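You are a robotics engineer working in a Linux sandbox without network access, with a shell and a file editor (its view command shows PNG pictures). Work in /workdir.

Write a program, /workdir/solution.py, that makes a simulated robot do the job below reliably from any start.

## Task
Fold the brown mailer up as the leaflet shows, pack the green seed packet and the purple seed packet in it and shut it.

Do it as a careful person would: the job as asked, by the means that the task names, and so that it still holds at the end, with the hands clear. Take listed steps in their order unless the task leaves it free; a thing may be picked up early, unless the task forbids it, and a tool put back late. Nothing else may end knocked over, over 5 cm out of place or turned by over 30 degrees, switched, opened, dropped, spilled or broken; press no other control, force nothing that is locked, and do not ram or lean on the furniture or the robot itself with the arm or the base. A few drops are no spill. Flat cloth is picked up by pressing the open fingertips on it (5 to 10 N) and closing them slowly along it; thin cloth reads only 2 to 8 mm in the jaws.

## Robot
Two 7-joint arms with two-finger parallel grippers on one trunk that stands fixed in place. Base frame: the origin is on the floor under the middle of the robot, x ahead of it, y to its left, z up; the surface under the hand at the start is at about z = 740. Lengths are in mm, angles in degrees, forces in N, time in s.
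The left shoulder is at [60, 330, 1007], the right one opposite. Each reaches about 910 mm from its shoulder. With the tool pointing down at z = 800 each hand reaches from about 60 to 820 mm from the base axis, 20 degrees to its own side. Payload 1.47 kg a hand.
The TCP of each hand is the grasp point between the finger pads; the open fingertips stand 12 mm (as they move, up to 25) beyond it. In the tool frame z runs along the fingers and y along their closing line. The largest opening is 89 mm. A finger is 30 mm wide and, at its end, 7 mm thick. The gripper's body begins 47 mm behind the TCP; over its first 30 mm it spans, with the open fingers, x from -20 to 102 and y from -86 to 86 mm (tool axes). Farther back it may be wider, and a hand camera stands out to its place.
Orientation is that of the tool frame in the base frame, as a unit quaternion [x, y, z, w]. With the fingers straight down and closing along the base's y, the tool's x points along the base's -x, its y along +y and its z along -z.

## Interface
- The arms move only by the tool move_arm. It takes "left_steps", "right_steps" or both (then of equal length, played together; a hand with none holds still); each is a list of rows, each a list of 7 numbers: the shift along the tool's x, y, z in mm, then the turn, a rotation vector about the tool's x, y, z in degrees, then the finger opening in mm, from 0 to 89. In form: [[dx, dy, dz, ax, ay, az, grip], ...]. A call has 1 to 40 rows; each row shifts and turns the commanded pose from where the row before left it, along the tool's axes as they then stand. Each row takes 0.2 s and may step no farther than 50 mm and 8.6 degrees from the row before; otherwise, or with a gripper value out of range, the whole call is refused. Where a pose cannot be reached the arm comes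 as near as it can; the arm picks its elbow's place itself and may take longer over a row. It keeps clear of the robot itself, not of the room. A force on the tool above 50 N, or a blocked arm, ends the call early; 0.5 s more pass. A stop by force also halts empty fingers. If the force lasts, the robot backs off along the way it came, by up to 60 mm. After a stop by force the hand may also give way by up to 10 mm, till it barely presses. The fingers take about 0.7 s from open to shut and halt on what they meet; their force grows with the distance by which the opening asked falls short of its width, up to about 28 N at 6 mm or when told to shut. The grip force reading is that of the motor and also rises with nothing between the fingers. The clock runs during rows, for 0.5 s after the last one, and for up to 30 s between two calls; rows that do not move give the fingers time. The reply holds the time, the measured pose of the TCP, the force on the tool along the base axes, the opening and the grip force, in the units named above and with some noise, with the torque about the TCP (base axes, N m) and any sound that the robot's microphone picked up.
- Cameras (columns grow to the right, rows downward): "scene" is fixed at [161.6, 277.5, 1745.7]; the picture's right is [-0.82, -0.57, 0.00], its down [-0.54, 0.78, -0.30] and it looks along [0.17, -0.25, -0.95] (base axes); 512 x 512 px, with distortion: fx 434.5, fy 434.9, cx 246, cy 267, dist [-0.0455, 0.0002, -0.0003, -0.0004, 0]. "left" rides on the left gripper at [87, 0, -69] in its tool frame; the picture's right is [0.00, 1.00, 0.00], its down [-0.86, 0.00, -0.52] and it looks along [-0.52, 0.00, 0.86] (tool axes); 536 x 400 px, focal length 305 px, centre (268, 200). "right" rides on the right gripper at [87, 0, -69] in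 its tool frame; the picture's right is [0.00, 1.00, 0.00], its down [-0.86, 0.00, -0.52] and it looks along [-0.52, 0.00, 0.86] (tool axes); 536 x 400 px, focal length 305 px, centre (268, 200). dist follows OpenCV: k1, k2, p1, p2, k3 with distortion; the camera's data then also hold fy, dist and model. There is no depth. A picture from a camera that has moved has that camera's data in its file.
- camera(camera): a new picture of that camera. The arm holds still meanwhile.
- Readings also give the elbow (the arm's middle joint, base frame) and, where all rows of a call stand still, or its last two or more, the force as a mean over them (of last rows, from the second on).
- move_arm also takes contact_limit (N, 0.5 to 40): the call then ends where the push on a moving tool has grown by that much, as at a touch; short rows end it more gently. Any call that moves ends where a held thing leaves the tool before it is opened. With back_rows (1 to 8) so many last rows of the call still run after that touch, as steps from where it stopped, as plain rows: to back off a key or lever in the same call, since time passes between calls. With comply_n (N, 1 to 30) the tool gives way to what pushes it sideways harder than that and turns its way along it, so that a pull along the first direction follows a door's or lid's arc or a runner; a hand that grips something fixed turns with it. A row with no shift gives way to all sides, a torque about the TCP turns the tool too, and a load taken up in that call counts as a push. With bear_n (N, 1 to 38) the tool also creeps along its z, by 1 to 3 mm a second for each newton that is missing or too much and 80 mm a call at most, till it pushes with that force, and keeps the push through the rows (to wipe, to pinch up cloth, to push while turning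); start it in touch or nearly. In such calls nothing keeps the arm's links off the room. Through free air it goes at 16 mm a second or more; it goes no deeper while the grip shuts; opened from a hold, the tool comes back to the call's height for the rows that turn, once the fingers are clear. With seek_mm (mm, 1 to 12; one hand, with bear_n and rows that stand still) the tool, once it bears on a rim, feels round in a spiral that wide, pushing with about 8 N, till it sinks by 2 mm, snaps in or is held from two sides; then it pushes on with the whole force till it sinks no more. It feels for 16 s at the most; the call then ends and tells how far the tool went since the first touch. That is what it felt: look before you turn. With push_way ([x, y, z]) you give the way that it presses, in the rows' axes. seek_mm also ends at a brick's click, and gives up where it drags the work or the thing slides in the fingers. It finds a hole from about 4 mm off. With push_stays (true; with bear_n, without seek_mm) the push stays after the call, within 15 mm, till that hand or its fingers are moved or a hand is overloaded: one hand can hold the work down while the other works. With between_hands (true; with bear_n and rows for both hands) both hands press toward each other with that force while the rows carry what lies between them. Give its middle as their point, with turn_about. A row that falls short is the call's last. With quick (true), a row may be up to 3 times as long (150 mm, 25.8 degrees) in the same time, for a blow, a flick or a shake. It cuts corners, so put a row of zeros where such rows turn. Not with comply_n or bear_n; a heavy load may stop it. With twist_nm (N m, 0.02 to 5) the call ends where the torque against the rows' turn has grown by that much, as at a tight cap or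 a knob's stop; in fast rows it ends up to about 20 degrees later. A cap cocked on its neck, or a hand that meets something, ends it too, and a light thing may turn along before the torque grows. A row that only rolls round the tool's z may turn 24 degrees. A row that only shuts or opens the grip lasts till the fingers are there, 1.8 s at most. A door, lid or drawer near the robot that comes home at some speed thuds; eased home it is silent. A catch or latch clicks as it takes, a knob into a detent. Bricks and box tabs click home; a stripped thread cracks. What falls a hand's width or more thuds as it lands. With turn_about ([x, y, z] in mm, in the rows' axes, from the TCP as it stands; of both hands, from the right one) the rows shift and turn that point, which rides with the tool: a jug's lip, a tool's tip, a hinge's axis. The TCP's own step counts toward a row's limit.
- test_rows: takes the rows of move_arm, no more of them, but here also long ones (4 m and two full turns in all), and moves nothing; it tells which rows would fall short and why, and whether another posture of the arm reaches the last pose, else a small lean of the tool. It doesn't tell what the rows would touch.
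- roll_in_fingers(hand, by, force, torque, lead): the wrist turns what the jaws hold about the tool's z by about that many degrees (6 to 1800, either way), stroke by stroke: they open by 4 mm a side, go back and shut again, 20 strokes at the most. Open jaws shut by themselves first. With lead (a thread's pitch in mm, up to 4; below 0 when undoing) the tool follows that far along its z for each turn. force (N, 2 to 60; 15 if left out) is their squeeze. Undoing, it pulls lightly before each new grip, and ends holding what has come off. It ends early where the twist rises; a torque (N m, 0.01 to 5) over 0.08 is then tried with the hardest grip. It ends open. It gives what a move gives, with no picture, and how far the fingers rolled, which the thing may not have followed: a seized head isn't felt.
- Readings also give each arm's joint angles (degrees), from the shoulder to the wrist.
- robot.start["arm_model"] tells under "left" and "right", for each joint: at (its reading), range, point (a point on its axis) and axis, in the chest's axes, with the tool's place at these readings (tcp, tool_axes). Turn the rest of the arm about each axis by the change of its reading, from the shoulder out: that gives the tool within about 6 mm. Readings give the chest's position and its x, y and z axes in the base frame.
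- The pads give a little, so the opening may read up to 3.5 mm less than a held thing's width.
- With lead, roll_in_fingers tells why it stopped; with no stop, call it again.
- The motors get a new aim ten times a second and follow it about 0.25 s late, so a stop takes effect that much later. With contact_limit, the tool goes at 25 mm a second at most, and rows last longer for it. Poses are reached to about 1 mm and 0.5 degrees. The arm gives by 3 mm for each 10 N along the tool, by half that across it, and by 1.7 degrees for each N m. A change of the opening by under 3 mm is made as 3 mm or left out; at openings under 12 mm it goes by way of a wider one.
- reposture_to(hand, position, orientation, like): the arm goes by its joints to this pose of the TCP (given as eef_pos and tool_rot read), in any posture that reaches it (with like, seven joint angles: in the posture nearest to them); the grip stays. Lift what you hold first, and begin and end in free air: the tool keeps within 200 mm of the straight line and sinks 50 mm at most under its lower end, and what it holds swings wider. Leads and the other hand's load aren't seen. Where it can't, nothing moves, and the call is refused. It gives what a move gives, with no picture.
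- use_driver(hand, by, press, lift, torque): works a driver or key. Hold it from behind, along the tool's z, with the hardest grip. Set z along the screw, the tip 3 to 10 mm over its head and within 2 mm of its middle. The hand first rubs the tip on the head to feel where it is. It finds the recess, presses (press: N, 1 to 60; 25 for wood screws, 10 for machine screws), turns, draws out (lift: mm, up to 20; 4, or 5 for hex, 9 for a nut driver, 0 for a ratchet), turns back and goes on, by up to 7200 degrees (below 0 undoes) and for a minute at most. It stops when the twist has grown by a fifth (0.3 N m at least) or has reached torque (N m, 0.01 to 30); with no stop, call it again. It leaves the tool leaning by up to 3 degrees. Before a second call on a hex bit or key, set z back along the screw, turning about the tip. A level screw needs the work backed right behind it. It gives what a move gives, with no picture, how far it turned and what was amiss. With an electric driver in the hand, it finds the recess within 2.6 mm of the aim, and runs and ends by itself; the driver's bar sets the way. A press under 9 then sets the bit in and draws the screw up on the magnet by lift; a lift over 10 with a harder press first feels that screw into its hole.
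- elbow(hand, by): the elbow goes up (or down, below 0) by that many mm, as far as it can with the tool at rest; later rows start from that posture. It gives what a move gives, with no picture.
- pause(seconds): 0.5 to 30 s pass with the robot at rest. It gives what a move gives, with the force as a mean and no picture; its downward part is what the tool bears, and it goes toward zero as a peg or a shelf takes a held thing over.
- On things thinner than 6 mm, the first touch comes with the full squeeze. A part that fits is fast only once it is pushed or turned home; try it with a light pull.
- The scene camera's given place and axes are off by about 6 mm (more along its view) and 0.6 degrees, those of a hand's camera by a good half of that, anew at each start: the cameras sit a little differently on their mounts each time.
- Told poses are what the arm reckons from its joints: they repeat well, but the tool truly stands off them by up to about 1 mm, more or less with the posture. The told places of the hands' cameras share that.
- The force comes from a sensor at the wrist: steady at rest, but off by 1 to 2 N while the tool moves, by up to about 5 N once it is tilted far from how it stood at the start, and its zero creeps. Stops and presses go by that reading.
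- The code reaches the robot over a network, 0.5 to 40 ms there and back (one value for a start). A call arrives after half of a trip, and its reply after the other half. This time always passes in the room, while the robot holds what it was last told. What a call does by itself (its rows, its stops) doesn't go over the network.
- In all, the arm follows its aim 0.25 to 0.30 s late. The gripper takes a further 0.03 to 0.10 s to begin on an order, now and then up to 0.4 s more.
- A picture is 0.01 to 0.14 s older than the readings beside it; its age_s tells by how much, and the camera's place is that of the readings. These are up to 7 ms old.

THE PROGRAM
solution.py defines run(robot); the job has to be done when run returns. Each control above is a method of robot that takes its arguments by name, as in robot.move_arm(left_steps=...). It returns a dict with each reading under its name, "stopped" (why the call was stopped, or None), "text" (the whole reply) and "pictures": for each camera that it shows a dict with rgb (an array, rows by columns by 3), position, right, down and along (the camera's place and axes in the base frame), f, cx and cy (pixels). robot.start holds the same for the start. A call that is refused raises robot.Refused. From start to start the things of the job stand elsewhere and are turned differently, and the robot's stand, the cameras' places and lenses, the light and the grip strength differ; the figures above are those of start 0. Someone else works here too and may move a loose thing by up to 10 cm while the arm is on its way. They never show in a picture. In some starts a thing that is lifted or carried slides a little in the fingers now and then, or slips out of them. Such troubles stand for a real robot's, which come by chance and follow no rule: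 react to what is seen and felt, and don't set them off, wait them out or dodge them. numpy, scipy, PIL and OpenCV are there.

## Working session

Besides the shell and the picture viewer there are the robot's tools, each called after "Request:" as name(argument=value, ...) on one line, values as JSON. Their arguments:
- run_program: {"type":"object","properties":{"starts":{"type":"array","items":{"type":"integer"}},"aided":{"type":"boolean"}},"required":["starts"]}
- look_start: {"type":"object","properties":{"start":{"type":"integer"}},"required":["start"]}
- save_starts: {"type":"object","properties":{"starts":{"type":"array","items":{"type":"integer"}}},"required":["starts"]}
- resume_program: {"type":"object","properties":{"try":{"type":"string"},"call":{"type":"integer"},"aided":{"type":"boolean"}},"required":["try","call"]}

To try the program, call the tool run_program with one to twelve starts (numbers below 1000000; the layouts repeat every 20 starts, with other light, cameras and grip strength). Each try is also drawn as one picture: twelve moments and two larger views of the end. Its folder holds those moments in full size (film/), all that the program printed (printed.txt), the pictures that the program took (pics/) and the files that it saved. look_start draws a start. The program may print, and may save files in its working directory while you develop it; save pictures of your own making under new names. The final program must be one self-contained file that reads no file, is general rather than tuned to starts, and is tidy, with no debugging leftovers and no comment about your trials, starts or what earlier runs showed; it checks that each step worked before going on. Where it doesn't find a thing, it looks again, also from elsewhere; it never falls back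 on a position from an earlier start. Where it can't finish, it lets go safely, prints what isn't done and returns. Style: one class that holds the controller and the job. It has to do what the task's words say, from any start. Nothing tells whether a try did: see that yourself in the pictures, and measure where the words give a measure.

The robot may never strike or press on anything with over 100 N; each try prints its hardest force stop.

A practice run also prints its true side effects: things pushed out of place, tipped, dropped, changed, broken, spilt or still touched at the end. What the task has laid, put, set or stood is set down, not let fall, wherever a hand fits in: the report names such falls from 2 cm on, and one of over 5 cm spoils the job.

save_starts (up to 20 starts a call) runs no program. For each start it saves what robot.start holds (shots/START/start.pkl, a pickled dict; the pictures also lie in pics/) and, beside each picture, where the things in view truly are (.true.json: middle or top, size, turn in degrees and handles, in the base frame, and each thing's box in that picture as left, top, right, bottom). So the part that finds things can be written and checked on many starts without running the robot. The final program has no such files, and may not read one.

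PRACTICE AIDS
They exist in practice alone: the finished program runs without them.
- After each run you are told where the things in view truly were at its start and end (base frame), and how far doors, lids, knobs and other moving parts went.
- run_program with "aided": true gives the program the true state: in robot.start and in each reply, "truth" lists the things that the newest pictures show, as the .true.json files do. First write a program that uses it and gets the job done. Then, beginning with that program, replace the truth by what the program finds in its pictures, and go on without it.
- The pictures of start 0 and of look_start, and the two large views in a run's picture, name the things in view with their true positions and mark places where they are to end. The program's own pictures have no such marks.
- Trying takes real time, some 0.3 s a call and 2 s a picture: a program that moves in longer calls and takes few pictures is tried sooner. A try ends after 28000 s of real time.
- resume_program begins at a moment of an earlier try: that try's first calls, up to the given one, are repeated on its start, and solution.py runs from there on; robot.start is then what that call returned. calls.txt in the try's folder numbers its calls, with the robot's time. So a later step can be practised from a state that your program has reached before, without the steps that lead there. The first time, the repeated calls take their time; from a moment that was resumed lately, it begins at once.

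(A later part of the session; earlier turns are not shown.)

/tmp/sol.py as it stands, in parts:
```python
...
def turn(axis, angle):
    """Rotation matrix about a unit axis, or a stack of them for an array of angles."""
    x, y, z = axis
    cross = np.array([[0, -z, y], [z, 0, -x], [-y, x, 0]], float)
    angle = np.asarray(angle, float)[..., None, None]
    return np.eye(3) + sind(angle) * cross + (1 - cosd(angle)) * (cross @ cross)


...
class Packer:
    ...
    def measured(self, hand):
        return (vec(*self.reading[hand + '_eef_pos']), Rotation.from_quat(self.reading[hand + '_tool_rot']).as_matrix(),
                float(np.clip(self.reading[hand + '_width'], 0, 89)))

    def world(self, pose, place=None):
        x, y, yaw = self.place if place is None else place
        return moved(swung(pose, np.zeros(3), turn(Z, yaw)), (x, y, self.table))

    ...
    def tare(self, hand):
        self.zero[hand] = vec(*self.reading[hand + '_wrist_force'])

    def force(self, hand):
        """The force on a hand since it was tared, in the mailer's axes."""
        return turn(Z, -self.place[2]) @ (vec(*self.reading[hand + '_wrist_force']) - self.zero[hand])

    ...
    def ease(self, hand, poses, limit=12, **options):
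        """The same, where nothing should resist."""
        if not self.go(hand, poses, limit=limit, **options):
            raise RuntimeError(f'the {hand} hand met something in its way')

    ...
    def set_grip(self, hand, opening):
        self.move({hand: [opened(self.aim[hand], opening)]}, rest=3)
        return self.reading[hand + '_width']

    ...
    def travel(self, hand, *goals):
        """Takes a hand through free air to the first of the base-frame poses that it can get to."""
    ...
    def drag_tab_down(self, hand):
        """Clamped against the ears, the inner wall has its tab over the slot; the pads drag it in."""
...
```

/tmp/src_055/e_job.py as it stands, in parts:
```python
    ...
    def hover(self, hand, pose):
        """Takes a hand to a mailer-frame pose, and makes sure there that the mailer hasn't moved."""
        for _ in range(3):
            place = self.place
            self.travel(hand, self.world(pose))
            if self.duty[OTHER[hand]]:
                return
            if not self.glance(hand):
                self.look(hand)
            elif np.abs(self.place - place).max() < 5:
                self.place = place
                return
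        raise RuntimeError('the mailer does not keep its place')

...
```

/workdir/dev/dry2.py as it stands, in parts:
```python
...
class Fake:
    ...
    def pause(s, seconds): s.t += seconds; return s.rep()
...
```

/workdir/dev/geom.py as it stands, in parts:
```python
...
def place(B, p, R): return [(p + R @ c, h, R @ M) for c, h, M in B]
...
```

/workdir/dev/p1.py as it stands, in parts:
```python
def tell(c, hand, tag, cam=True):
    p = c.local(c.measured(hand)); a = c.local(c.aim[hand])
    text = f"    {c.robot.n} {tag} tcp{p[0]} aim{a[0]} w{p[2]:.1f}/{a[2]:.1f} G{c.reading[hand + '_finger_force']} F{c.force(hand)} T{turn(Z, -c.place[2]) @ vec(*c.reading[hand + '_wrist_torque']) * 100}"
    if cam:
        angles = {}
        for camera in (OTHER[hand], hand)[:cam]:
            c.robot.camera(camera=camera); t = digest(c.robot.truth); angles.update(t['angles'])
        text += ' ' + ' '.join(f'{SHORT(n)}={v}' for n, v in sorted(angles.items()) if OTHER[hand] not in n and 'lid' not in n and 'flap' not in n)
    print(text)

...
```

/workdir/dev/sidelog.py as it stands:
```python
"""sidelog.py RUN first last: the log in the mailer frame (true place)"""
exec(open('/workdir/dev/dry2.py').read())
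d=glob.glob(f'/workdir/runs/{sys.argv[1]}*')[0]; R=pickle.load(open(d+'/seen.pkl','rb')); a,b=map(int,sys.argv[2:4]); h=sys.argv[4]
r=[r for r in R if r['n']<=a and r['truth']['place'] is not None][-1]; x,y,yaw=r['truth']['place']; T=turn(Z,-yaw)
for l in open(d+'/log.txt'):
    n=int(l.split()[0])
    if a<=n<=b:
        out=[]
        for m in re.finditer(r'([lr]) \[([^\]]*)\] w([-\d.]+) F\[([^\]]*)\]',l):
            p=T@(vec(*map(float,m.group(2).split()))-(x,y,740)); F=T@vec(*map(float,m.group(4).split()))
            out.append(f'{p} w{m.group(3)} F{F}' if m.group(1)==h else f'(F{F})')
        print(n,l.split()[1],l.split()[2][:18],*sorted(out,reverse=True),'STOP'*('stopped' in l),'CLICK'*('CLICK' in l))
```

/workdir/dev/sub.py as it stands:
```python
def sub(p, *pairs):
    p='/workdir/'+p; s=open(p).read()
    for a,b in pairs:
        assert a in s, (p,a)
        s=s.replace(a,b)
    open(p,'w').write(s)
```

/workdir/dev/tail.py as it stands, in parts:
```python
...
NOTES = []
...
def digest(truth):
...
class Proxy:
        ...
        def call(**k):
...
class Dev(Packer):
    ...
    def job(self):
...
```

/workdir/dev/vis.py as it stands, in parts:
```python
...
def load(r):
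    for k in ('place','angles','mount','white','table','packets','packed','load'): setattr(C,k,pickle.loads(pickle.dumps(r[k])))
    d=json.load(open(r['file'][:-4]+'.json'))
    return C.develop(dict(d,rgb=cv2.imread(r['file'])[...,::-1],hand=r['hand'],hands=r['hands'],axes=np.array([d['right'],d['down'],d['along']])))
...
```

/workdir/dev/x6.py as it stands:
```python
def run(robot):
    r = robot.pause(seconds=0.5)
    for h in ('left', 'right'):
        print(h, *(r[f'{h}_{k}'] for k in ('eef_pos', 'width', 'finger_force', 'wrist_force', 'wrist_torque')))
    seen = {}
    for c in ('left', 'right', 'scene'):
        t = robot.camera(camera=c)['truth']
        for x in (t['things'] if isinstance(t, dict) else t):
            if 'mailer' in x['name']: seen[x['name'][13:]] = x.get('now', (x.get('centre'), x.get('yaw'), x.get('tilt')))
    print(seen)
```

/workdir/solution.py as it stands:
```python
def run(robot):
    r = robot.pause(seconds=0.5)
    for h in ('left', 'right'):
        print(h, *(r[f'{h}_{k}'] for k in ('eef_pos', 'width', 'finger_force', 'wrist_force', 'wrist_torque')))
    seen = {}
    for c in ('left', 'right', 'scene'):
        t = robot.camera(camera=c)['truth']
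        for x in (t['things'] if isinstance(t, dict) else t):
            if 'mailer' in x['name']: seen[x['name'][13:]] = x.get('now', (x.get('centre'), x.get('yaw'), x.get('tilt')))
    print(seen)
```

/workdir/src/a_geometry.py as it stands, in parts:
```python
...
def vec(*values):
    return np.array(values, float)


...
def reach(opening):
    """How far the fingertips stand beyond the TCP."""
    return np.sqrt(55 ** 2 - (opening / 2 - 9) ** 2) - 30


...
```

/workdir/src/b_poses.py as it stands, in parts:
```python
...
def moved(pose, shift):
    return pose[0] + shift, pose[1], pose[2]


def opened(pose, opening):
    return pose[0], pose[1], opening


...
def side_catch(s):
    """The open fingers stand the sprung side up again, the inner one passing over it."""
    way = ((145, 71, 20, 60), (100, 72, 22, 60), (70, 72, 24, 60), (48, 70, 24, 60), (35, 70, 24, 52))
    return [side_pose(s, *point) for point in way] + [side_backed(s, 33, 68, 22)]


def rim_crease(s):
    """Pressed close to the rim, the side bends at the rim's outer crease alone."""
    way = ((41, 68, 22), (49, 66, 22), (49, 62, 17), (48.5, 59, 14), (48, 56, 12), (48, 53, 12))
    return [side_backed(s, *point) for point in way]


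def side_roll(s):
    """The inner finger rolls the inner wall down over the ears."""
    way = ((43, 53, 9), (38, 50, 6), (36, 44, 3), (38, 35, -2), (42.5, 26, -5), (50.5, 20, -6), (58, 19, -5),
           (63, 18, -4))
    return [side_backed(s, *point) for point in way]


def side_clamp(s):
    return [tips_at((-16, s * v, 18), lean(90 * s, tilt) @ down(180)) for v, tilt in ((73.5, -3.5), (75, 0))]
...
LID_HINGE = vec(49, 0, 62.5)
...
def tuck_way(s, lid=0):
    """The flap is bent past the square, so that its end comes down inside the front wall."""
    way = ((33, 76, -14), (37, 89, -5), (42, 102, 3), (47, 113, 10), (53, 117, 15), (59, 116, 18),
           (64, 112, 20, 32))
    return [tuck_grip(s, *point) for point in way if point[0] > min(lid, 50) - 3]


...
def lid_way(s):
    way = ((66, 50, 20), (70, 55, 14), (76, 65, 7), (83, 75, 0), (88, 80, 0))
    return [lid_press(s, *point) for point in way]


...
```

View /tmp/m.png

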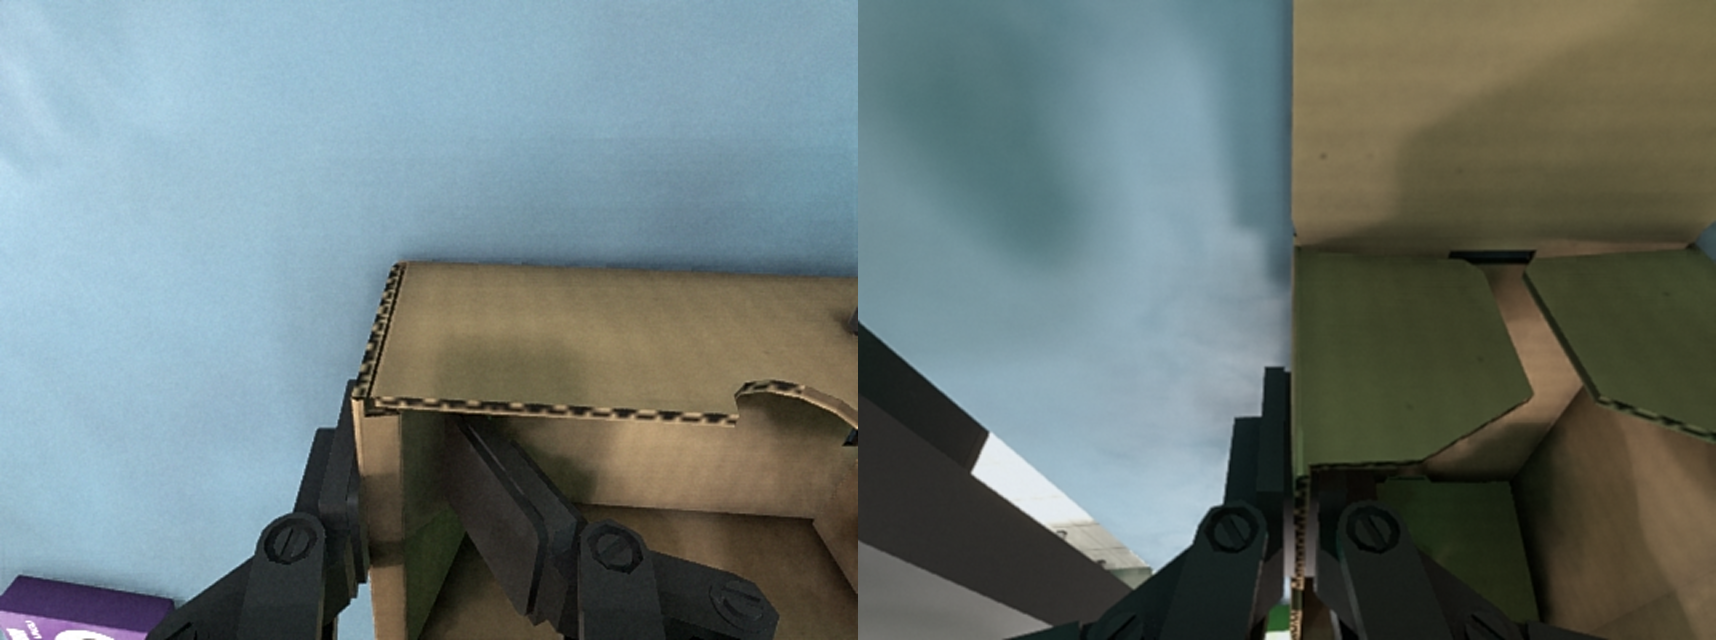

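```bash
cd /workdir
cat > dev/mk4.py <<'E'
"""mk4.py EXP [k=v ...]: harness whose state is built from the truth at the resumed moment; runs exp(c, **opts) of dev/EXP.py"""
import sys, glob, zlib, base64, pickle
exp = sys.argv[1]
o = {k: eval(v) for k, v in (a.split('=', 1) for a in sys.argv[2:])}
src = ''.join(open(f'/workdir/src/{n}.py').read() for n in ('a_geometry', 'b_poses', 'c_motion', 'd_vision', 'd2_finding', 'e_job'))
state = pickle.load(open('/workdir/runs/070_start114/state1.pkl', 'rb'))
state['heights'][:] = -2; state['blocked'][:] = False; state['packets'] = {}; state['table'] = 740.0; state['n'] = 0
for h in state['mount']: state['mount'][h] *= 0; state['white'][h][:] = 1
src += f"\nLAST = 99\nMAX_FAILS = {o.pop('fails', 0)}\nPEEK = {o.pop('peek', None)!r}\nTESTROWS = 0\nSTATE = {base64.b64encode(zlib.compress(pickle.dumps(state))).decode()!r}\n" + open('/workdir/dev/tail.py').read()
src += open('/workdir/dev/p1.py').read().split('def roll')[0] + open(f'/workdir/dev/{exp}.py').read() + f'''

def run(robot):
    global print
    first = robot.pause(seconds=0.5)
    c = Dev(Proxy(robot, 0)) if 'left_eef_pos' in robot.start else None
    if c is None:
        proxy = Proxy(robot, 0); proxy.start = first; c = Dev(proxy)
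    def step(attempt):
        c.reading = first
        c.aim = {{h: c.measured(h) for h in SIGN}}
        for camera in ('scene', 'left', 'right'):
            c.robot.camera(camera=camera); t = digest(c.robot.truth); c.angles.update(t['angles'])
            c.place = c.place if t['place'] is None else t['place']
        exp(c, **{o!r})
    c.steps = lambda: [('exp', step)] * 2
    c.perform = lambda title, step: step(0)
    print = lambda *a: (NOTES.append(' '.join(map(str, a))), builtins.print(*a))
    c.job()
'''
open('/workdir/solution.py', 'w').write(src); compile(src, 's', 'exec')
E
python - <<'E'
exec(open('/workdir/dev/sub.py').read())
sub('src/b_poses.py',
("""    way = ((41, 68, 22), (49, 66, 22), (49, 62, 17), (48.5, 59, 14), (48, 56, 12), (48, 53, 12))
""","""    way = ((40, 68, 22), (44, 64, 20), (45.5, 60, 17), (47, 56.5, 15), (48.5, 53, 14))
"""),
('''    """The inner finger rolls the inner wall down over the ears."""
    way = ((43, 53, 9), (38, 50, 6), (36, 44, 3), (38, 35, -2), (42.5, 26, -5), (50.5, 20, -6), (58, 19, -5),
           (63, 18, -4))
''','''    """The inner finger rolls the inner wall down over the ears.

    It slides toward the rim meanwhile, as a fingertip that is dragged the other way curls up.
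    """
    way = ((46, 63, 18), (27, 72, 22), (27.5, 58, 17), (33, 46.5, 11), (41, 38, 4), (51, 31, -3), (47, 21.5, -6),
           (52, 19.5, -6), (58, 19, -5), (63, 18, -4))
'''))
E
cat > dev/x7.py <<'E'
def exp(c, hand='right', dv=0, dz=0, pics=1):
    s, holder = SIGN[hand], OTHER[hand]
    c.duty = {hand: None, holder: 'pinch'}; c.aim[holder] = opened(moved(c.aim[holder], -2.5 * Z), 0)
    c.place = c.place + turn(Z, c.place[2]) @ vec(1, s * dv, 0); c.table += dz
    catch = side_catch(s)
    c.travel(hand, c.world(moved(catch[0], (0, 10 * s, 55))))
    c.go(hand, catch[:1], step=15)
    c.tare(hand)
    c.ease(hand, catch[1:], limit=15)
    tell(c, hand, 'caught', pics)
    for pose in rim_crease(s):
        c.go(hand, [pose], step=8)
    tell(c, hand, 'crease', pics)
    c.call('pause', seconds=10)
    for pose in side_roll(s):
        c.go(hand, [pose], limit=20, sweep=4)
        tell(c, hand, 'roll', pics)
    c.clicked = False
    c.drag_tab_down(hand)
    print('clicked', c.clicked)
E
sed -i 's/for camera in (OTHER\[hand\], hand)\[:cam\]/for camera in (hand, OTHER[hand])[:cam]/' dev/p1.py
python dev/mk4.py x7
```

```text
(no output)
```

Request:
resume_program(try="071_start116", call=356, aided=true)

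```text
start 116: the program ran to its end; ended at 633 s after 53 calls; force stops 0; side effects: seed box front is still touched; picture: runs/073_start116/film.png
truly, at the start (base frame, mm): brown mailer middle [494.0, 169.0, 741.0], turned -93.0 degrees; seed packet middle [372.0, -124.0, 749.0], turned -171.0 degrees; brown mailer inside top [498.0, 169.0, 743.0], turned -93.0 degrees; seed packet middle [583.0, -93.0, 749.0], turned 162.0 degrees; brown mailer left front ear middle [420.0, 269.0, 741.0], turned to -0.0 degrees (shut 90.0, open 0.0); brown mailer right inner wall middle [485.0, -7.0, 741.0], turned to -0.0 degrees (shut 90.0, open 0.0); brown mailer front wall middle [415.0, 173.0, 741.0], turned to 0.0 degrees (shut 90.0, open 0.0); brown mailer right wall top middle [486.0, 26.0, 741.0], turned to -0.0 degrees (shut 90.0, open 0.0); brown mailer left outer wall middle [499.0, 278.0, 741.0], turned to -0.0 degrees (shut 90.0, open 0.0); drive brush middle [536.0, -223.0, 769.0], turned -90.0 degrees; brown mailer right front ear middle [411.0, 77.0, 741.0], turned to -0.0 degrees (shut 90.0, open 0.0); brown mailer left wall top middle [501.0, 312.0, 741.0], turned to -0.0 degrees (shut 90.0, open 0.0); brown mailer right outer wall middle [488.0, 60.0, 741.0], turned to -0.0 degrees (shut 90.0, open 0.0); brown mailer left inner wall middle [502.0, 345.0, 741.0], turned to -0.0 degrees (shut 90.0, open 0.0); divider middle [495.0, 461.0, 789.0], turned 0.0 degrees; brown mailer left back ear middle [576.0, 261.0, 741.0], turned to 0.0 degrees (shut 90.0, open 0.0)
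truly, at the end (base frame, mm): brown mailer middle [462.0, 174.0, 742.0], turned -100.0 degrees; seed packet middle [372.0, -124.0, 749.0], turned -171.0 degrees; brown mailer inside top [465.0, 173.0, 743.0], turned -100.0 degrees; seed packet middle [583.0, -93.0, 749.0], turned 162.0 degrees; brown mailer left front ear middle [447.0, 251.0, 771.0], turned to 94.5 degrees (shut 90.0, open 0.0); brown mailer front wall middle [413.0, 182.0, 772.0], turned to 89.7 degrees (shut 90.0, open 0.0); brown mailer left back ear middle [502.0, 242.0, 771.0], turned to 91.6 degrees (shut 90.0, open 0.0); brown mailer left outer wall middle [480.0, 281.0, 742.0], turned to 0.8 degrees (shut 90.0, open 0.0); brown mailer tuck flap middle [512.0, 165.0, 924.0], turned to -0.0 degrees (shut 90.0, open 0.0); brown mailer back wall middle [511.0, 166.0, 772.0], turned to 88.6 degrees (shut 90.0, open 0.0); brown mailer left wall top middle [486.0, 315.0, 742.0], turned to 0.1 degrees (shut 90.0, open 0.0); brown mailer left lid wing middle [526.0, 253.0, 850.0], turned to 1.1 degrees (shut 90.0, open 0.0); brown mailer right front ear middle [421.0, 105.0, 771.0], turned to 89.4 degrees (shut 90.0, open 0.0); brown mailer lid middle [511.0, 165.0, 850.0], turned to 1.1 degrees (shut 90.0, open 0.0); brown mailer right inner wall middle [449.0, 104.0, 773.0], turned to 94.4 degrees (shut 90.0, open 0.0); brown mailer right wall top middle [449.0, 100.0, 803.0], turned to 84.9 degrees (shut 90.0, open 0.0)
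truly, parts that move: brown mailer left front ear turns from 90 (shut) to 0 (open) degrees: -0 at the start, -27.9 to 163.2 on the way, 94.5 at the end; brown mailer right inner wall turns from 90 (shut) to 0 (open) degrees: -0 at the start, -0 to 109.3 on the way, 94.4 at the end; brown mailer front wall turns from 90 (shut) to 0 (open) degrees: 0 at the start, 0 to 146.9 on the way, 89.7 at the end; brown mailer right wall top turns from 90 (shut) to 0 (open) degrees: -0 at the start, -0.7 to 99.6 on the way, 84.9 at the end; brown mailer left outer wall turns from 90 (shut) to 0 (open) degrees: -0 at the start, -0 to 10.2 on the way, 0.8 at the end; brown mailer right front ear turns from 90 (shut) to 0 (open) degrees: -0 at the start, -27.9 to 161.3 on the way, 89.4 at the end; brown mailer left wall top turns from 90 (shut) to 0 (open) degrees: -0 at the start, -0 to 0.2 on the way, 0.1 at the end; brown mailer right outer wall turns from 90 (shut) to 0 (open) degrees: -0 at the start, -0.4 to 90.5 on the way, 89.5 at the end
== 1 exp call 0 t=0 cpu=1
    8 caught tcp[-15.2 -67.2  79.2] aim[-16.  -66.7  79.1] w50.7/48.2 G0.1 F[-0.4 -1.7  0.8] T[-1.2  6.9  1. ] BW=86.6 FW=89.5 RBE=92.9 RFE=93.9 RIW=7.4 RR=67.6 RW=90.5 RWi=1.3
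    14 crease tcp[-15.5 -70.8  75.8] aim[-16.  -71.9  72.6] w30.0/30.0 G1.0 F[-1.2  0.1  5.3] T[-0.6  9.   3. ] BW=86.7 FW=89.5 RBE=92.6 RFE=93.8 RIW=13.2 RR=99.3 RW=90.5 RWi=1.3
    17 roll tcp[-16.  -72.7  80. ] aim[-16.  -72.2  80.2] w33.3/33.3 G0.1 F[ 0.1 -0.8  0.9] T[-1.9 10.8  2. ] BW=86.8 FW=89.5 RBE=90.1 RFE=91.3 RIW=4.6 RR=90.2 RW=90.4 RWi=1.3
    19 roll tcp[-15.6 -63.8  80.7] aim[-16.  -63.3  80.9] w55.1/54.7 G0.1 F[-0.1 -0.5  0.2] T[-0.6  9.   1. ] BW=86.8 FW=89.5 RBE=90.1 RFE=91.3 RIW=3.6 RR=80.0 RW=88.8 RWi=1.3
    21 roll tcp[-15.8 -62.2  70.2] aim[-16.  -61.9  70.7] w52.5/52.4 G0.4 F[-0.9 -0.2  0.5] T[-0.4  8.1  2. ] BW=86.8 FW=89.5 RBE=90.1 RFE=91.3 RIW=5.8 RR=94.7 RW=88.4 RWi=1.3
    23 roll tcp[-15.9 -62.2  65.2] aim[-16.  -62.7  64.4] w45.5/45.4 G0.9 F[-0.9  0.   1.7] T[7.6 8.5 2. ] BW=86.8 FW=89.5 RBE=90.0 RFE=91.3 RIW=14.1 RR=99.4 RW=90.4 RWi=1.3
    25 roll tcp[-15.4 -63.7  61.2] aim[-16.  -63.9  60.7] w36.6/36.6 G0.4 F[-0.2  0.7  1.7] T[ 4.3  9.9 -1. ] BW=86.8 FW=89.5 RBE=90.0 RFE=91.0 RIW=31.5 RR=99.6 RW=90.4 RWi=1.3
    27 roll tcp[-15.8 -66.8  56.6] aim[-16.  -66.8  56.6] w28.5/28.2 G0.2 F[-0.9  1.5  0.8] T[ 3.2 10.7  1. ] BW=86.8 FW=89.5 RBE=89.9 RFE=90.8 RIW=52.0 RR=99.2 RW=90.4 RWi=1.3
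    29 roll tcp[-15.7 -65.2  48. ] aim[-16.  -64.7  47.9] w34.8/34.8 G0.2 F[-0.4  0.7  0.9] T[ 4.2 10.9  0. ] BW=86.8 FW=89.6 RBE=89.7 RFE=90.7 RIW=54.4 RR=99.0 RW=90.2 RWi=1.3
    31 roll tcp[-15.7 -67.   45.8] aim[-16.  -67.3  45.9] w30.0/30.0 G0.2 F[-0.9  1.6  0.3] T[-5.  11.3  1. ] BW=86.8 FW=89.6 RBE=89.7 RFE=90.6 RIW=60.2 RR=99.0 RW=90.2 RWi=1.3
    33 roll tcp[-15.9 -68.9  45.9] aim[-16.  -70.4  45.1] w25.9/23.3 G5.6 F[-1.3  3.6  0.3] T[14.5  9.7 -3. ] BW=86.8 FW=89.6 RBE=89.4 RFE=89.4 RIW=66.4 RR=95.4 RW=89.1 RWi=1.3
    35 roll tcp[-15.8 -70.4  46.6] aim[-16.  -73.1  43.8] w19.6/17.7 G7.0 F[-0.9  2.7  3. ] T[30.  31.7  9. ] BW=86.8 FW=89.6 RBE=91.1 RFE=91.3 RIW=91.3 RR=77.3 RW=90.1 RWi=1.3
  [42] drag_tab_down<exp: stopped=None heard: click 
  [52] r sees q=0.92 at [460.1 178.6 -10.2] err [-1.9  4.6 -0.2] 
clicked True
GAVE UP
```

```bash
cd /workdir; python - <<'E'
exec(open('/workdir/dev/sub.py').read())
sub('src/e_job.py',
("""        for pose in side_roll(s):
            if np.linalg.norm(self.force(hand)) > 12 or self.reading[hand + '_width'] > self.aim[hand][2] + 10:
                self.set_grip(hand, min(89, self.reading[hand + '_width'] + 15))
                raise RuntimeError(f'the {hand} side jams')
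            self.ease(hand, [pose], limit=20, sweep=4)
""","""        for _ in range(3):
            for pose in side_roll(s):
                self.go(hand, [pose], limit=20, sweep=4)
                if np.linalg.norm(self.force(hand)) > 12 or self.reading[hand + '_width'] > pose[2] + 8:
                    break
            else:
                return
            self.set_grip(hand, min(89, self.reading[hand + '_width'] + 10))
        raise RuntimeError(f'the {hand} side jams')
"""))
E
awk '$2>1290 && $2<1485 {printf "%s:%d:%s ", $1,$2,substr($4,1,1)}' runs/071_start116/calls.txt; ls runs/071_start116/pics | grep png | tail -12; grep -A30 "== 10" runs/065_start102/notes.txt | cut -c1-220
```

```text
791:1290:m 792:1295:m 793:1301:p 794:1304:m 795:1304:t 796:1309:m 797:1310:p 798:1310:c 799:1311:t 800:1314:m 801:1315:m 802:1317:m 803:1318:m 804:1319:m 805:1320:m 806:1321:m 807:1322:m 808:1323:m 809:1323:m 810:1324:m 811:1326:m 812:1327:m 813:1327:t 814:1330:m 815:1331:p 816:1331:c 817:1331:t 818:1336:m 819:1342:m 820:1347:p 821:1351:m 822:1351:t 823:1356:m 824:1357:p 825:1357:c 826:1357:t 827:1360:m 828:1363:m 829:1364:m 830:1372:m 831:1375:m 832:1376:m 833:1377:m 834:1377:t 835:1380:m 836:1381:p 837:1381:c 838:1382:t 839:1386:m 840:1388:m 841:1393:m 842:1396:m 843:1396:t 844:1401:m 845:1402:p 846:1402:c 847:1402:t 848:1405:m 849:1408:m 850:1411:m 851:1414:m 852:1415:m 853:1416:m 854:1417:m 855:1419:m 856:1420:m 857:1422:m 858:1422:t 859:1426:m 860:1426:t 861:1429:m 862:1430:p 863:1430:c 864:1431:t 865:1436:m 866:1437:p 867:1437:c 868:1438:m 869:1440:m 870:1441:m 871:1441:m 872:1442:m 873:1443:m 874:1444:m 875:1444:m 876:1445:m 877:1445:t 878:1448:m 879:1449:p 880:1449:c 881:1449:t 882:1454:m 883:1457:m 884:1463:m 885:1467:m 886:1467:t 887:1472:m 888:1473:p 889:1473:c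 890:1474:t 891:1482:m 815_right.png
831_left.png
848_right.png
857_right.png
875_left.png
885_left.png
897_left.png
906_left.png
924_left.png
928_right.png
941_left.png
950_left.png
== 10 shut the lid call 707 t=1132 cpu=37
  [724] l sees q=0.88 at [553.8  39.8  11.3] err [ 0.8 -1.2  0.3] 
  [733] l sees q=0.90 at [555.1  40.1  11.5] err [ 1.1 -1.9  0.5] L=-2/-1 LWi=97/97
  [745] l sees q=0.70 at [554.6  40.3  10.3] err [ 0.6 -1.7 -0.7] L=-57/-40 F=46/66
shut the lid: the left hand finds no free way
     travel:877 < tip_lid:1922 < shut:1879 [745]
  [746] back_off<back_off: stopped=stopped in row 3 (right hand): the held thing left the tool; the commanded pose is now the measured one  
  [753] l sees q=0.76 at [554.8  40.4  11. ] err [ 0.8 -1.6 -0. ] F=40/66 L=-49/-40
  [753] bring [554.8  40.4  11. ] -> [520.  25.   0.] by ['left']
  [757] l sees q=0.79 at [554.7  39.3  11.2] err [ 0.7 -2.7  0.2] L=-47/-40 F=40/66
  [771] r sees q=0.68 at [520.3  24.4   0.4] err [ 0.3 -1.6  0.4] 
  [789] l sees q=0.75 at [521.   24.2   0.7] err [ 1.  -1.8  0.7] F=45/66
  [801] l sees q=0.83 at [521.2  24.5   0.8] err [ 1.2 -2.5  0.8] L=-41/-45 F=69/71
  [810] l sees q=0.84 at [520.2  24.6   0.4] err [-0.8 -2.4  0.4] L=28/26 F=72/71
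shut the lid: the left hand met something in its way
     ease:778 < tuck:1937 < shut:1880 [816]
  [817] back_off<back_off: stopped=stopped in row 4 (left hand): the held thing left the tool; the commanded pose is now the measured one  
  [820] back_off<back_off: stopped=stopped in row 3 (right hand): the held thing left the tool; the commanded pose is now the measured one  
  [827] l sees q=0.85 at [516.   25.6   1.9] err [-1.  -2.4 -0.1] F=68/66 L=28/26
  [831] r sees q=0.59 at [516.1  26.9   1.9] err [-0.9 -1.1 -0.1] 
  [843] l sees q=0.88 at [516.3  25.8   2.1] err [-0.7 -2.2  0.1] 
  [852] l sees q=0.91 at [518.5  26.8   2.5] err [ 0.5 -2.2  0.5] F=56/57 L=-5/-5 LWi=97/96
  [861] l sees q=0.85 at [517.5  26.8   2.4] err [-0.5 -2.2  0.4] F=56/57 L=28/27
shut the lid: the left hand met something in its way
     ease:778 < tuck:1937 < shut:1880 [867]
  [868] back_off<back_off: stopped=stopped in row 4 (left hand): the held thing left the tool; the commanded pose is now the measured one  
  [871] back_off<back_off: stopped=stopped in row 3 (right hand): the held thing left the tool; the commanded pose is now the measured one  
  [878] l sees q=0.81 at [512.3  26.8   4.8] err [-0.7 -2.2 -0.2] F=62/70 L=27/26
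  [882] r sees q=0.60 at [512.2  28.1   5. ] err [-0.8 -0.9 -0. ] 
  [893] l sees q=0.87 at [512.9  27.1   4.9] err [-0.1 -1.9 -0.1] 
  [902] l sees q=0.91 at [514.4  27.8   5.2] err [ 0.4 -2.2  0.2] F=57/57 L=-5/-5 LWi=96/96
```

```bash
cd /workdir; cp dev/x6.py solution.py; python dev/sidelog.py 065_start102 811 818 l; python dev/sidelog.py 065_start102 862 869 l;  python dev/sidelog.py 065_start102 908 925 l; tail -8 runs/065_start102/notes.txt | cut -c1-200
```

```text
812 1308s travel<tuck<shut [ -3.6   2.5 199.3] w63.2 F[0.3 0.5 0.2] (F[ 0.  -1.7 17.5])  
813 1311s ease<tuck<shut [ -3.6   3.5 153.6] w63.2 F[-0.2  0.2  0.2] (F[ 0.1 -1.7 17.4])  
814 1314s ease<tuck<shut [-27.9   2.6 101.9] w44.5 F[-1.5  0.4  3.6] (F[ 0.3 -1.7 17.1])  
815 1316s ease<tuck<shut [-33.9   3.  101.4] w76.9 F[1.3 1.6 8.3] (F[ 0.7 -2.8  3.5]) STOP 
816 1318s after_stop [-35.    3.  100.7] w77.9 F[1.2 0.1 6.1] (F[-2.  -1.4 21.2])  
817 1320s back_off<back_off [-42.    3.  133.4] w74.9 F[-0.2  0.1  0.8] (F[ 0.7 -1.6  3.4]) STOP 
818 1320s after_stop<back_of [-42.2   2.9 133.8] w74.9 F[-0.2  0.   0.9] (F[-1.  -1.3 21.6])  
863 1398s travel<tuck<shut [ -2.2   3.  207.2] w61.2 F[0.1 0.3 0.3] (F[-1.3 -1.4 18.2])  
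864 1400s ease<tuck<shut [ -4.3   2.7 161. ] w61.2 F[0.2 0.6 0.4] (F[-1.2 -1.4 18.3])  
865 1404s ease<tuck<shut [-28.1   2.  101.8] w44.5 F[ 0.6 -0.7  2.7] (F[-1.1 -1.4 17.9])  
866 1407s ease<tuck<shut [-36.    2.5 102.2] w76.9 F[1.2 1.2 8.3] (F[ 0.8 -1.8  3.7]) STOP 
867 1408s after_stop [-37.    2.4 101. ] w77.9 F[-0.1  0.9  7.4] (F[-3.7 -1.3 22.2])  
868 1409s back_off<back_off [-43.6   2.9 131. ] w74.0 F[-0.1  0.3  0.8] (F[ 0.9 -1.2  3.2]) STOP 
869 1410s after_stop<back_of [-43.9   2.7 131.5] w74.0 F[-0.2  0.4  0.8] (F[-4.3 -1.3 23. ])  
909 1483s travel<look<tip_li [-10.9  45.1 238.9] w0.0 F[ 0.1 -0.3  0.4] (F[-1.2 -1.6 18.1])  
910 1484s snap<snap<glance<g [-10.8  45.1 239.2] w0.0 F[-0.  -0.3  0.3] (F[-0.9 -1.6 17.9])  
913 1488s travel<tuck<shut [ -1.5   2.2 202.8] w63.2 F[0.6 0.3 0.2] (F[-1.  -1.6 17.9])  
914 1490s ease<tuck<shut [ -2.6   2.6 156.8] w63.2 F[0.3 0.3 0.6] (F[-0.9 -1.6 17.9])  
915 1494s ease<tuck<shut [-27.6   2.3 102.3] w44.5 F[1.  0.3 2.2] (F[-1.1 -1.7 18.2])  
916 1497s ease<tuck<shut [-68.6   2.9  84.2] w75.6 F[0.8 0.8 2.2] (F[-0.6 -1.6 17.7])  
917 1498s press_lid<shut [-69.1   2.6  77.5] w75.6 F[0.9 0.6 2.2] (F[-0.6 -1.6 17.6])  
918 1500s press_lid<shut [-68.8   3.1 136.9] w75.2 F[-0.2  0.5  0.3] (F[-0.4 -1.7 17.3])  
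919 1500s bear<let_go [-68.9   2.9 137.4] w75.2 F[0.  0.  0.7] (F[ 1.8 -0.6 12.1])  
920 1501s bear<let_go [-68.9   2.9 137.2] w75.2 F[0.  0.1 0.6] (F[ 1.5 -1.4 10.3])  
921 1502s bear<let_go [-68.9   2.9 137.2] w75.2 F[-0.1  0.1  0.6] (F[ 2.8 -0.9  7.1])  
922 1503s bear<let_go [-68.9   2.9 137.2] w75.2 F[0.  0.1 0.6] (F[ 2.8 -0.8  7.1])  
923 1503s bear<let_go [-68.9   2.9 137.2] w75.2 F[0.  0.1 0.7] (F[2.5 0.1 6.8])  
924 1504s bear<let_go [-68.9   2.9 137.2] w75.2 F[0.  0.  0.7] (F[ 2.2 -1.1  5.8])  
925 1505s let_go<shut [-68.8   2.8 137.2] w75.2 F[0.  0.1 0.7] (F[ 0.6 -0.9 -0.1]) STOP 
  [878] l sees q=0.81 at [512.3  26.8   4.8] err [-0.7 -2.2 -0.2] F=62/70 L=27/26
  [882] r sees q=0.60 at [512.2  28.1   5. ] err [-0.8 -0.9 -0. ] 
  [893] l sees q=0.87 at [512.9  27.1   4.9] err [-0.1 -1.9 -0.1] 
  [902] l sees q=0.91 at [514.4  27.8   5.2] err [ 0.4 -2.2  0.2] F=57/57 L=-5/-5 LWi=96/96
  [911] l sees q=0.86 at [513.9  27.4   5.1] err [-0.1 -2.6  0.1] F=65/57 L=28/26
  [925] let_go<shut: stopped=stopped in row 3 (right hand): the held thing left the tool; the commanded pose is now the measured one  
  [932] l sees q=0.81 at [514.3  27.9   5.2] err [ 0.3 -2.1  0.2] L=87/92 F=85/88
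ALL DONE t=1520 cpu=48
```

Request:
resume_program(try="071_start116", call=851, aided=true)

```text
start 116: the program ran to its end; ended at 1410 s after 4 calls; force stops 0; side effects: seed box lid is still touched; seed box right side is still touched; seed box right roll is still touched; picture: runs/074_start116/film.png
truly, at the start (base frame, mm): brown mailer middle [494.0, 169.0, 741.0], turned -93.0 degrees; seed packet middle [372.0, -124.0, 749.0], turned -171.0 degrees; brown mailer inside top [498.0, 169.0, 743.0], turned -93.0 degrees; seed packet middle [583.0, -93.0, 749.0], turned 162.0 degrees; brown mailer left front ear middle [420.0, 269.0, 741.0], turned to -0.0 degrees (shut 90.0, open 0.0); brown mailer right inner wall middle [485.0, -7.0, 741.0], turned to -0.0 degrees (shut 90.0, open 0.0); brown mailer front wall middle [415.0, 173.0, 741.0], turned to 0.0 degrees (shut 90.0, open 0.0); brown mailer right wall top middle [486.0, 26.0, 741.0], turned to -0.0 degrees (shut 90.0, open 0.0); brown mailer left outer wall middle [499.0, 278.0, 741.0], turned to -0.0 degrees (shut 90.0, open 0.0); drive brush middle [536.0, -223.0, 769.0], turned -90.0 degrees; brown mailer right front ear middle [411.0, 77.0, 741.0], turned to -0.0 degrees (shut 90.0, open 0.0); brown mailer left wall top middle [501.0, 312.0, 741.0], turned to -0.0 degrees (shut 90.0, open 0.0); brown mailer right outer wall middle [488.0, 60.0, 741.0], turned to -0.0 degrees (shut 90.0, open 0.0); brown mailer left inner wall middle [502.0, 345.0, 741.0], turned to -0.0 degrees (shut 90.0, open 0.0); divider middle [495.0, 461.0, 789.0], turned 0.0 degrees; brown mailer left back ear middle [576.0, 261.0, 741.0], turned to 0.0 degrees (shut 90.0, open 0.0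)
truly, at the end (base frame, mm): brown mailer middle [536.0, 103.0, 741.0], turned -78.0 degrees; brown mailer right wall top middle [551.0, 30.0, 802.0], turned to 93.1 degrees (shut 90.0, open 0.0); brown mailer right lid wing middle [550.0, 39.0, 781.0], turned to 94.2 degrees (shut 90.0, open 0.0); brown mailer right outer wall middle [552.0, 26.0, 772.0], turned to 90.2 degrees (shut 90.0, open 0.0); brown mailer tuck flap middle [491.0, 93.0, 777.0], turned to 91.8 degrees (shut 90.0, open 0.0); brown mailer front wall middle [488.0, 93.0, 772.0], turned to 89.2 degrees (shut 90.0, open 0.0); brown mailer lid middle [537.0, 103.0, 803.0], turned to 87.7 degrees (shut 90.0, open 0.0); brown mailer left front ear middle [494.0, 171.0, 771.0], turned to 89.4 degrees (shut 90.0, open 0.0); brown mailer left lid wing middle [523.0, 166.0, 781.0], turned to 95.9 degrees (shut 90.0, open 0.0); brown mailer left wall top middle [521.0, 176.0, 802.0], turned to 91.9 degrees (shut 90.0, open 0.0); brown mailer left inner wall middle [522.0, 173.0, 773.0], turned to 87.4 degrees (shut 90.0, open 0.0); brown mailer left outer wall middle [520.0, 180.0, 772.0], turned to 89.6 degrees (shut 90.0, open 0.0); brown mailer back wall middle [584.0, 113.0, 772.0], turned to 91.3 degrees (shut 90.0, open 0.0); mailer leaflet middle [852.0, 47.0, 873.0], turned -93.0 degrees; divider middle [495.0, 461.0, 789.0], turned 0.0 degrees; short slat middle [495.0, 495.0, 770.0], turned 0.0 degrees
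truly, parts that move: brown mailer left front ear turns from 90 (shut) to 0 (open) degrees: -0 at the start, -0 to 94.5 on the way, 89.4 at the end; brown mailer right inner wall turns from 90 (shut) to 0 (open) degrees: -0 at the start, -0 to 109.1 on the way, 86.2 at the end; brown mailer front wall turns from 90 (shut) to 0 (open) degrees: 0 at the start, 0 to 93 on the way, 89.2 at the end; brown mailer right wall top turns from 90 (shut) to 0 (open) degrees: -0 at the start, -0 to 99.5 on the way, 93.1 at the end; brown mailer left outer wall turns from 90 (shut) to 0 (open) degrees: -0 at the start, -0 to 90.5 on the way, 89.6 at the end; brown mailer right front ear turns from 90 (shut) to 0 (open) degrees: -0 at the start, -0 to 91.3 on the way, 90.1 at the end; brown mailer left wall top turns from 90 (shut) to 0 (open) degrees: -0 at the start, -0 to 99.5 on the way, 91.9 at the end; brown mailer right outer wall turns from 90 (shut) to 0 (open) degrees: -0 at the start, -0 to 90.5 on the way, 90.2 at the end
left [468.0, 94.6, 822.1] 74.7 0.3 [-0.4, 0.2, 0.8] [0.03, -0.09, 0.04]
right [556.0, 8.5, 815.2] 63.6 5.3 [0.5, -0.7, 16.3] [0.27, 0.04, -0.04]
{'': ([536.0, 103.0, 741.0], -78.0, 0), 'inside': (None, -78.0, None), 'right wall top': 93.1, 'right lid wing': 94.2, 'right outer wall': 90.2, 'right inner wall': 86.2, 'tuck flap': 91.8, 'front wall': 89.2, 'lid': 87.7, 'left front ear': 89.4, 'left lid wing': 95.9, 'left wall top': 91.9, 'left inner wall': 87.4, 'left outer wall': 89.6, 'back wall': 91.3, 'left back ear': 89.4, 't': ([852.0, 47.0, 873.0], -93.0, 0)}
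```

```bash
cd /workdir; cat > dev/x6.py <<'E'
def run(robot):
    print(robot.start['text'][:600])
    r = robot.pause(seconds=0.5)
    for h in ('left', 'right'):
        print(h, *(r[f'{h}_{k}'] for k in ('eef_pos', 'tool_rot', 'joint angles', 'width', 'finger_force', 'wrist_force', 'wrist_torque')))
    seen = {}
    for c in ('left', 'right', 'scene'):
        t = robot.camera(camera=c)['truth']
        for x in (t['things'] if isinstance(t, dict) else t):
            if 'mailer' in x['name']: seen[x['name'][13:]] = x.get('now', (x.get('centre'), x.get('yaw'), x.get('tilt')))
    print(seen)
E
cp dev/x6.py solution.py; cat src/a_geometry.py src/b_poses.py > /tmp/ab.py; python - <<'E'
exec(open('/tmp/ab.py').read()); np.set_printoptions(precision=1,suppress=True)
def tips(p):
    t=[p[0]+p[1]@vec(0,k*p[2]/2,reach(p[2])) for k in(-1,1)]; t.sort(key=lambda x:x[0]); b=t[1]-LID_HINGE
    return f'tcp {p[0]} w{p[2]:.1f} front {t[0]} back {t[1]} r={np.hypot(b[0],b[2]):.1f} lid={np.degrees(np.arctan2(-b[0],b[2])):.1f}'
for p in tuck_way(1)+[opened(tuck_way(1)[-1],75)]+lid_way(1): print(tips(p))
E
```

```text
tcp [ -5.7   5.  147.3] w51.5 front [-36.    5.  131.8] back [ 13.9   5.  119.3] r=66.8 lid=31.7
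tcp [-10.6   5.  139.1] w49.1 front [-37.1   5.  118.6] back [ 11.8   5.  114.3] r=63.8 lid=35.7
tcp [-14.1   5.  129.6] w46.4 front [-36.    5.  105.3] back [ 10.3   5.  107.7] r=59.5 lid=40.6
tcp [-16.4   5.  121.5] w43.0 front [-33.5   5.   94.6] back [  8.8   5.  102. ] r=56.4 lid=45.5
tcp [-19.7   5.  113.5] w42.3 front [-34.    5.   85.2] back [ 6.9  5.  96.1] r=53.9 lid=51.4
tcp [-22.6   5.  105.5] w44.5 front [-36.5   5.   76.4] back [ 5.8  5.  90.2] r=51.3 lid=57.3
tcp [-27.    5.  101.7] w44.1 front [-39.7   5.   72.1] back [ 1.8  5.  87.2] r=53.3 lid=62.4
tcp [-27.    5.  101.7] w75.0 front [-56.4   5.   72.8] back [14.1  5.  98.5] r=50.1 lid=44.1
tcp [-37.1   5.   87.4] w75.0 front [-66.5   5.   58.6] back [ 3.9  5.  84.2] r=50.0 lid=64.3
tcp [-42.7   5.   90.2] w75.0 front [-74.9   5.   64.6] back [-2.2  5.  82.7] r=55.0 lid=68.4
tcp [-53.   5.  92.] w75.0 front [-88.1   5.   70.5] back [-13.7   5.   79.7] r=65.0 lid=74.7
tcp [-62.8   5.   90.2] w75.0 front [-100.3    5.    73.1] back [-25.3   5.   73.1] r=75.0 lid=81.9
tcp [-68.4   5.   83.8] w75.0 front [-105.9    5.    66.8] back [-30.9   5.   66.8] r=80.0 lid=86.9
```

Request:
resume_program(try="071_start116", call=893, aided=true)

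```text
start 116: the program ran to its end; ended at 1485 s after 4 calls; force stops 0; side effects: none; picture: runs/075_start116/film.png
truly, at the start (base frame, mm): brown mailer middle [494.0, 169.0, 741.0], turned -93.0 degrees; seed packet middle [372.0, -124.0, 749.0], turned -171.0 degrees; brown mailer inside top [498.0, 169.0, 743.0], turned -93.0 degrees; seed packet middle [583.0, -93.0, 749.0], turned 162.0 degrees; brown mailer left front ear middle [420.0, 269.0, 741.0], turned to -0.0 degrees (shut 90.0, open 0.0); brown mailer right inner wall middle [485.0, -7.0, 741.0], turned to -0.0 degrees (shut 90.0, open 0.0); brown mailer front wall middle [415.0, 173.0, 741.0], turned to 0.0 degrees (shut 90.0, open 0.0); brown mailer right wall top middle [486.0, 26.0, 741.0], turned to -0.0 degrees (shut 90.0, open 0.0); brown mailer left outer wall middle [499.0, 278.0, 741.0], turned to -0.0 degrees (shut 90.0, open 0.0); drive brush middle [536.0, -223.0, 769.0], turned -90.0 degrees; brown mailer right front ear middle [411.0, 77.0, 741.0], turned to -0.0 degrees (shut 90.0, open 0.0); brown mailer left wall top middle [501.0, 312.0, 741.0], turned to -0.0 degrees (shut 90.0, open 0.0); brown mailer right outer wall middle [488.0, 60.0, 741.0], turned to -0.0 degrees (shut 90.0, open 0.0); brown mailer left inner wall middle [502.0, 345.0, 741.0], turned to -0.0 degrees (shut 90.0, open 0.0); divider middle [495.0, 461.0, 789.0], turned 0.0 degrees; brown mailer left back ear middle [576.0, 261.0, 741.0], turned to 0.0 degrees (shut 90.0, open 0.0)
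truly, at the end (base frame, mm): brown mailer middle [536.0, 105.0, 741.0], turned -79.0 degrees; brown mailer right wall top middle [551.0, 31.0, 802.0], turned to 93.0 degrees (shut 90.0, open 0.0); brown mailer right outer wall middle [552.0, 28.0, 772.0], turned to 89.6 degrees (shut 90.0, open 0.0); brown mailer right lid wing middle [550.0, 41.0, 781.0], turned to 94.2 degrees (shut 90.0, open 0.0); brown mailer right inner wall middle [551.0, 35.0, 772.0], turned to 86.3 degrees (shut 90.0, open 0.0); brown mailer lid middle [537.0, 105.0, 803.0], turned to 88.4 degrees (shut 90.0, open 0.0); brown mailer left wall top middle [522.0, 178.0, 802.0], turned to 91.9 degrees (shut 90.0, open 0.0); brown mailer tuck flap middle [491.0, 95.0, 776.0], turned to 91.1 degrees (shut 90.0, open 0.0); brown mailer back wall middle [584.0, 114.0, 772.0], turned to 91.1 degrees (shut 90.0, open 0.0); brown mailer left lid wing middle [524.0, 168.0, 781.0], turned to 95.9 degrees (shut 90.0, open 0.0); brown mailer front wall middle [488.0, 95.0, 772.0], turned to 89.2 degrees (shut 90.0, open 0.0); brown mailer left inner wall middle [522.0, 175.0, 773.0], turned to 87.4 degrees (shut 90.0, open 0.0); brown mailer left outer wall middle [521.0, 182.0, 772.0], turned to 89.6 degrees (shut 90.0, open 0.0); brown mailer left front ear middle [494.0, 173.0, 771.0], turned to 89.4 degrees (shut 90.0, open 0.0); short brush middle [520.0, -291.0, 769.0], turned -90.0 degrees; mailer leaflet middle [852.0, 47.0, 873.0], turned -93.0 degrees
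truly, parts that move: brown mailer left front ear turns from 90 (shut) to 0 (open) degrees: -0 at the start, -0 to 89.4 on the way, 89.4 at the end; brown mailer right inner wall turns from 90 (shut) to 0 (open) degrees: -0 at the start, -0 to 86.3 on the way, 86.3 at the end; brown mailer front wall turns from 90 (shut) to 0 (open) degrees: 0 at the start, 0 to 89.2 on the way, 89.2 at the end; brown mailer right wall top turns from 90 (shut) to 0 (open) degrees: -0 at the start, -0 to 93.1 on the way, 93 at the end; brown mailer left outer wall turns from 90 (shut) to 0 (open) degrees: -0 at the start, -0 to 89.6 on the way, 89.6 at the end; brown mailer right front ear turns from 90 (shut) to 0 (open) degrees: -0 at the start, -0 to 90.1 on the way, 89.4 at the end; brown mailer left wall top turns from 90 (shut) to 0 (open) degrees: -0 at the start, -0 to 91.9 on the way, 91.9 at the end; brown mailer right outer wall turns from 90 (shut) to 0 (open) degrees: -0 at the start, -0 to 90.2 on the way, 89.6 at the end
time_s: 1483.8
left_eef_pos: [537.4, 106.8, 861.5]
left_tool_rot: [0.592, 0.744, 0.247, 0.185]
left_wrist_force: [1.1, 1.4, -1.2]
left_wrist_torque: [-0.18, 0.03, -0.14]
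left_width: 40.0
left_finger_force: 0.0
left_joint angles: [-39.8, 34.6, 77.9, 129.2, -89.3, 55.6, -163.0]
left_elbow: [228.0, 403.1, 1242.0]
right_eef_pos: [542.4, -6.7, 812.7]
right_tool_rot: [0.774, -0.613, -0.132, -0.091]
right_wrist_force: [0.4, -0.7, 1.3]
right_wrist_torque: [0.05, 0.03, -0.02]
right_width: 59.6
right_finger_force: 0.2
right_joint angles: [20.9, 30.2, 8.7, 104.9, 20.2, 43.3, 90.6]
right_elbow: [237.1, -2
left [537.8, 107.9, 861.3] [0.592, 0.745, 0.247, 0.185] [-40.0, 34.5, 77.9, 129.3, -89.4, 55.5, -163.0] 40.0 0.1 [1.2, 2.1, -1.0] [-0.24, 0.06, -0.17]
right [542.4, -6.7, 812.7] [0.774, -0.613, -0.132, -0.091] [20.9, 30.2, 8.7, 104.9, 20.2, 43.3, 90.6] 59.6 0.1 [0.2, -0.5, 1.3] [0.02, 0.01, -0.03]
{'': ([536.0, 105.0, 741.0], -79.0, 0), 'right wall top': 93.0, 'right outer wall': 89.6, 'right lid wing': 94.2, 'right inner wall': 86.3, 'lid': 88.4, 'left wall top': 91.9, 'tuck flap': 91.1, 'back wall': 91.1, 'left lid wing': 95.9, 'front wall': 89.2, 'left inner wall': 87.4, 'left outer wall': 89.6, 'left front ear': 89.4, 't': ([852.0, 47.0, 873.0], -93.0, 0)}
```

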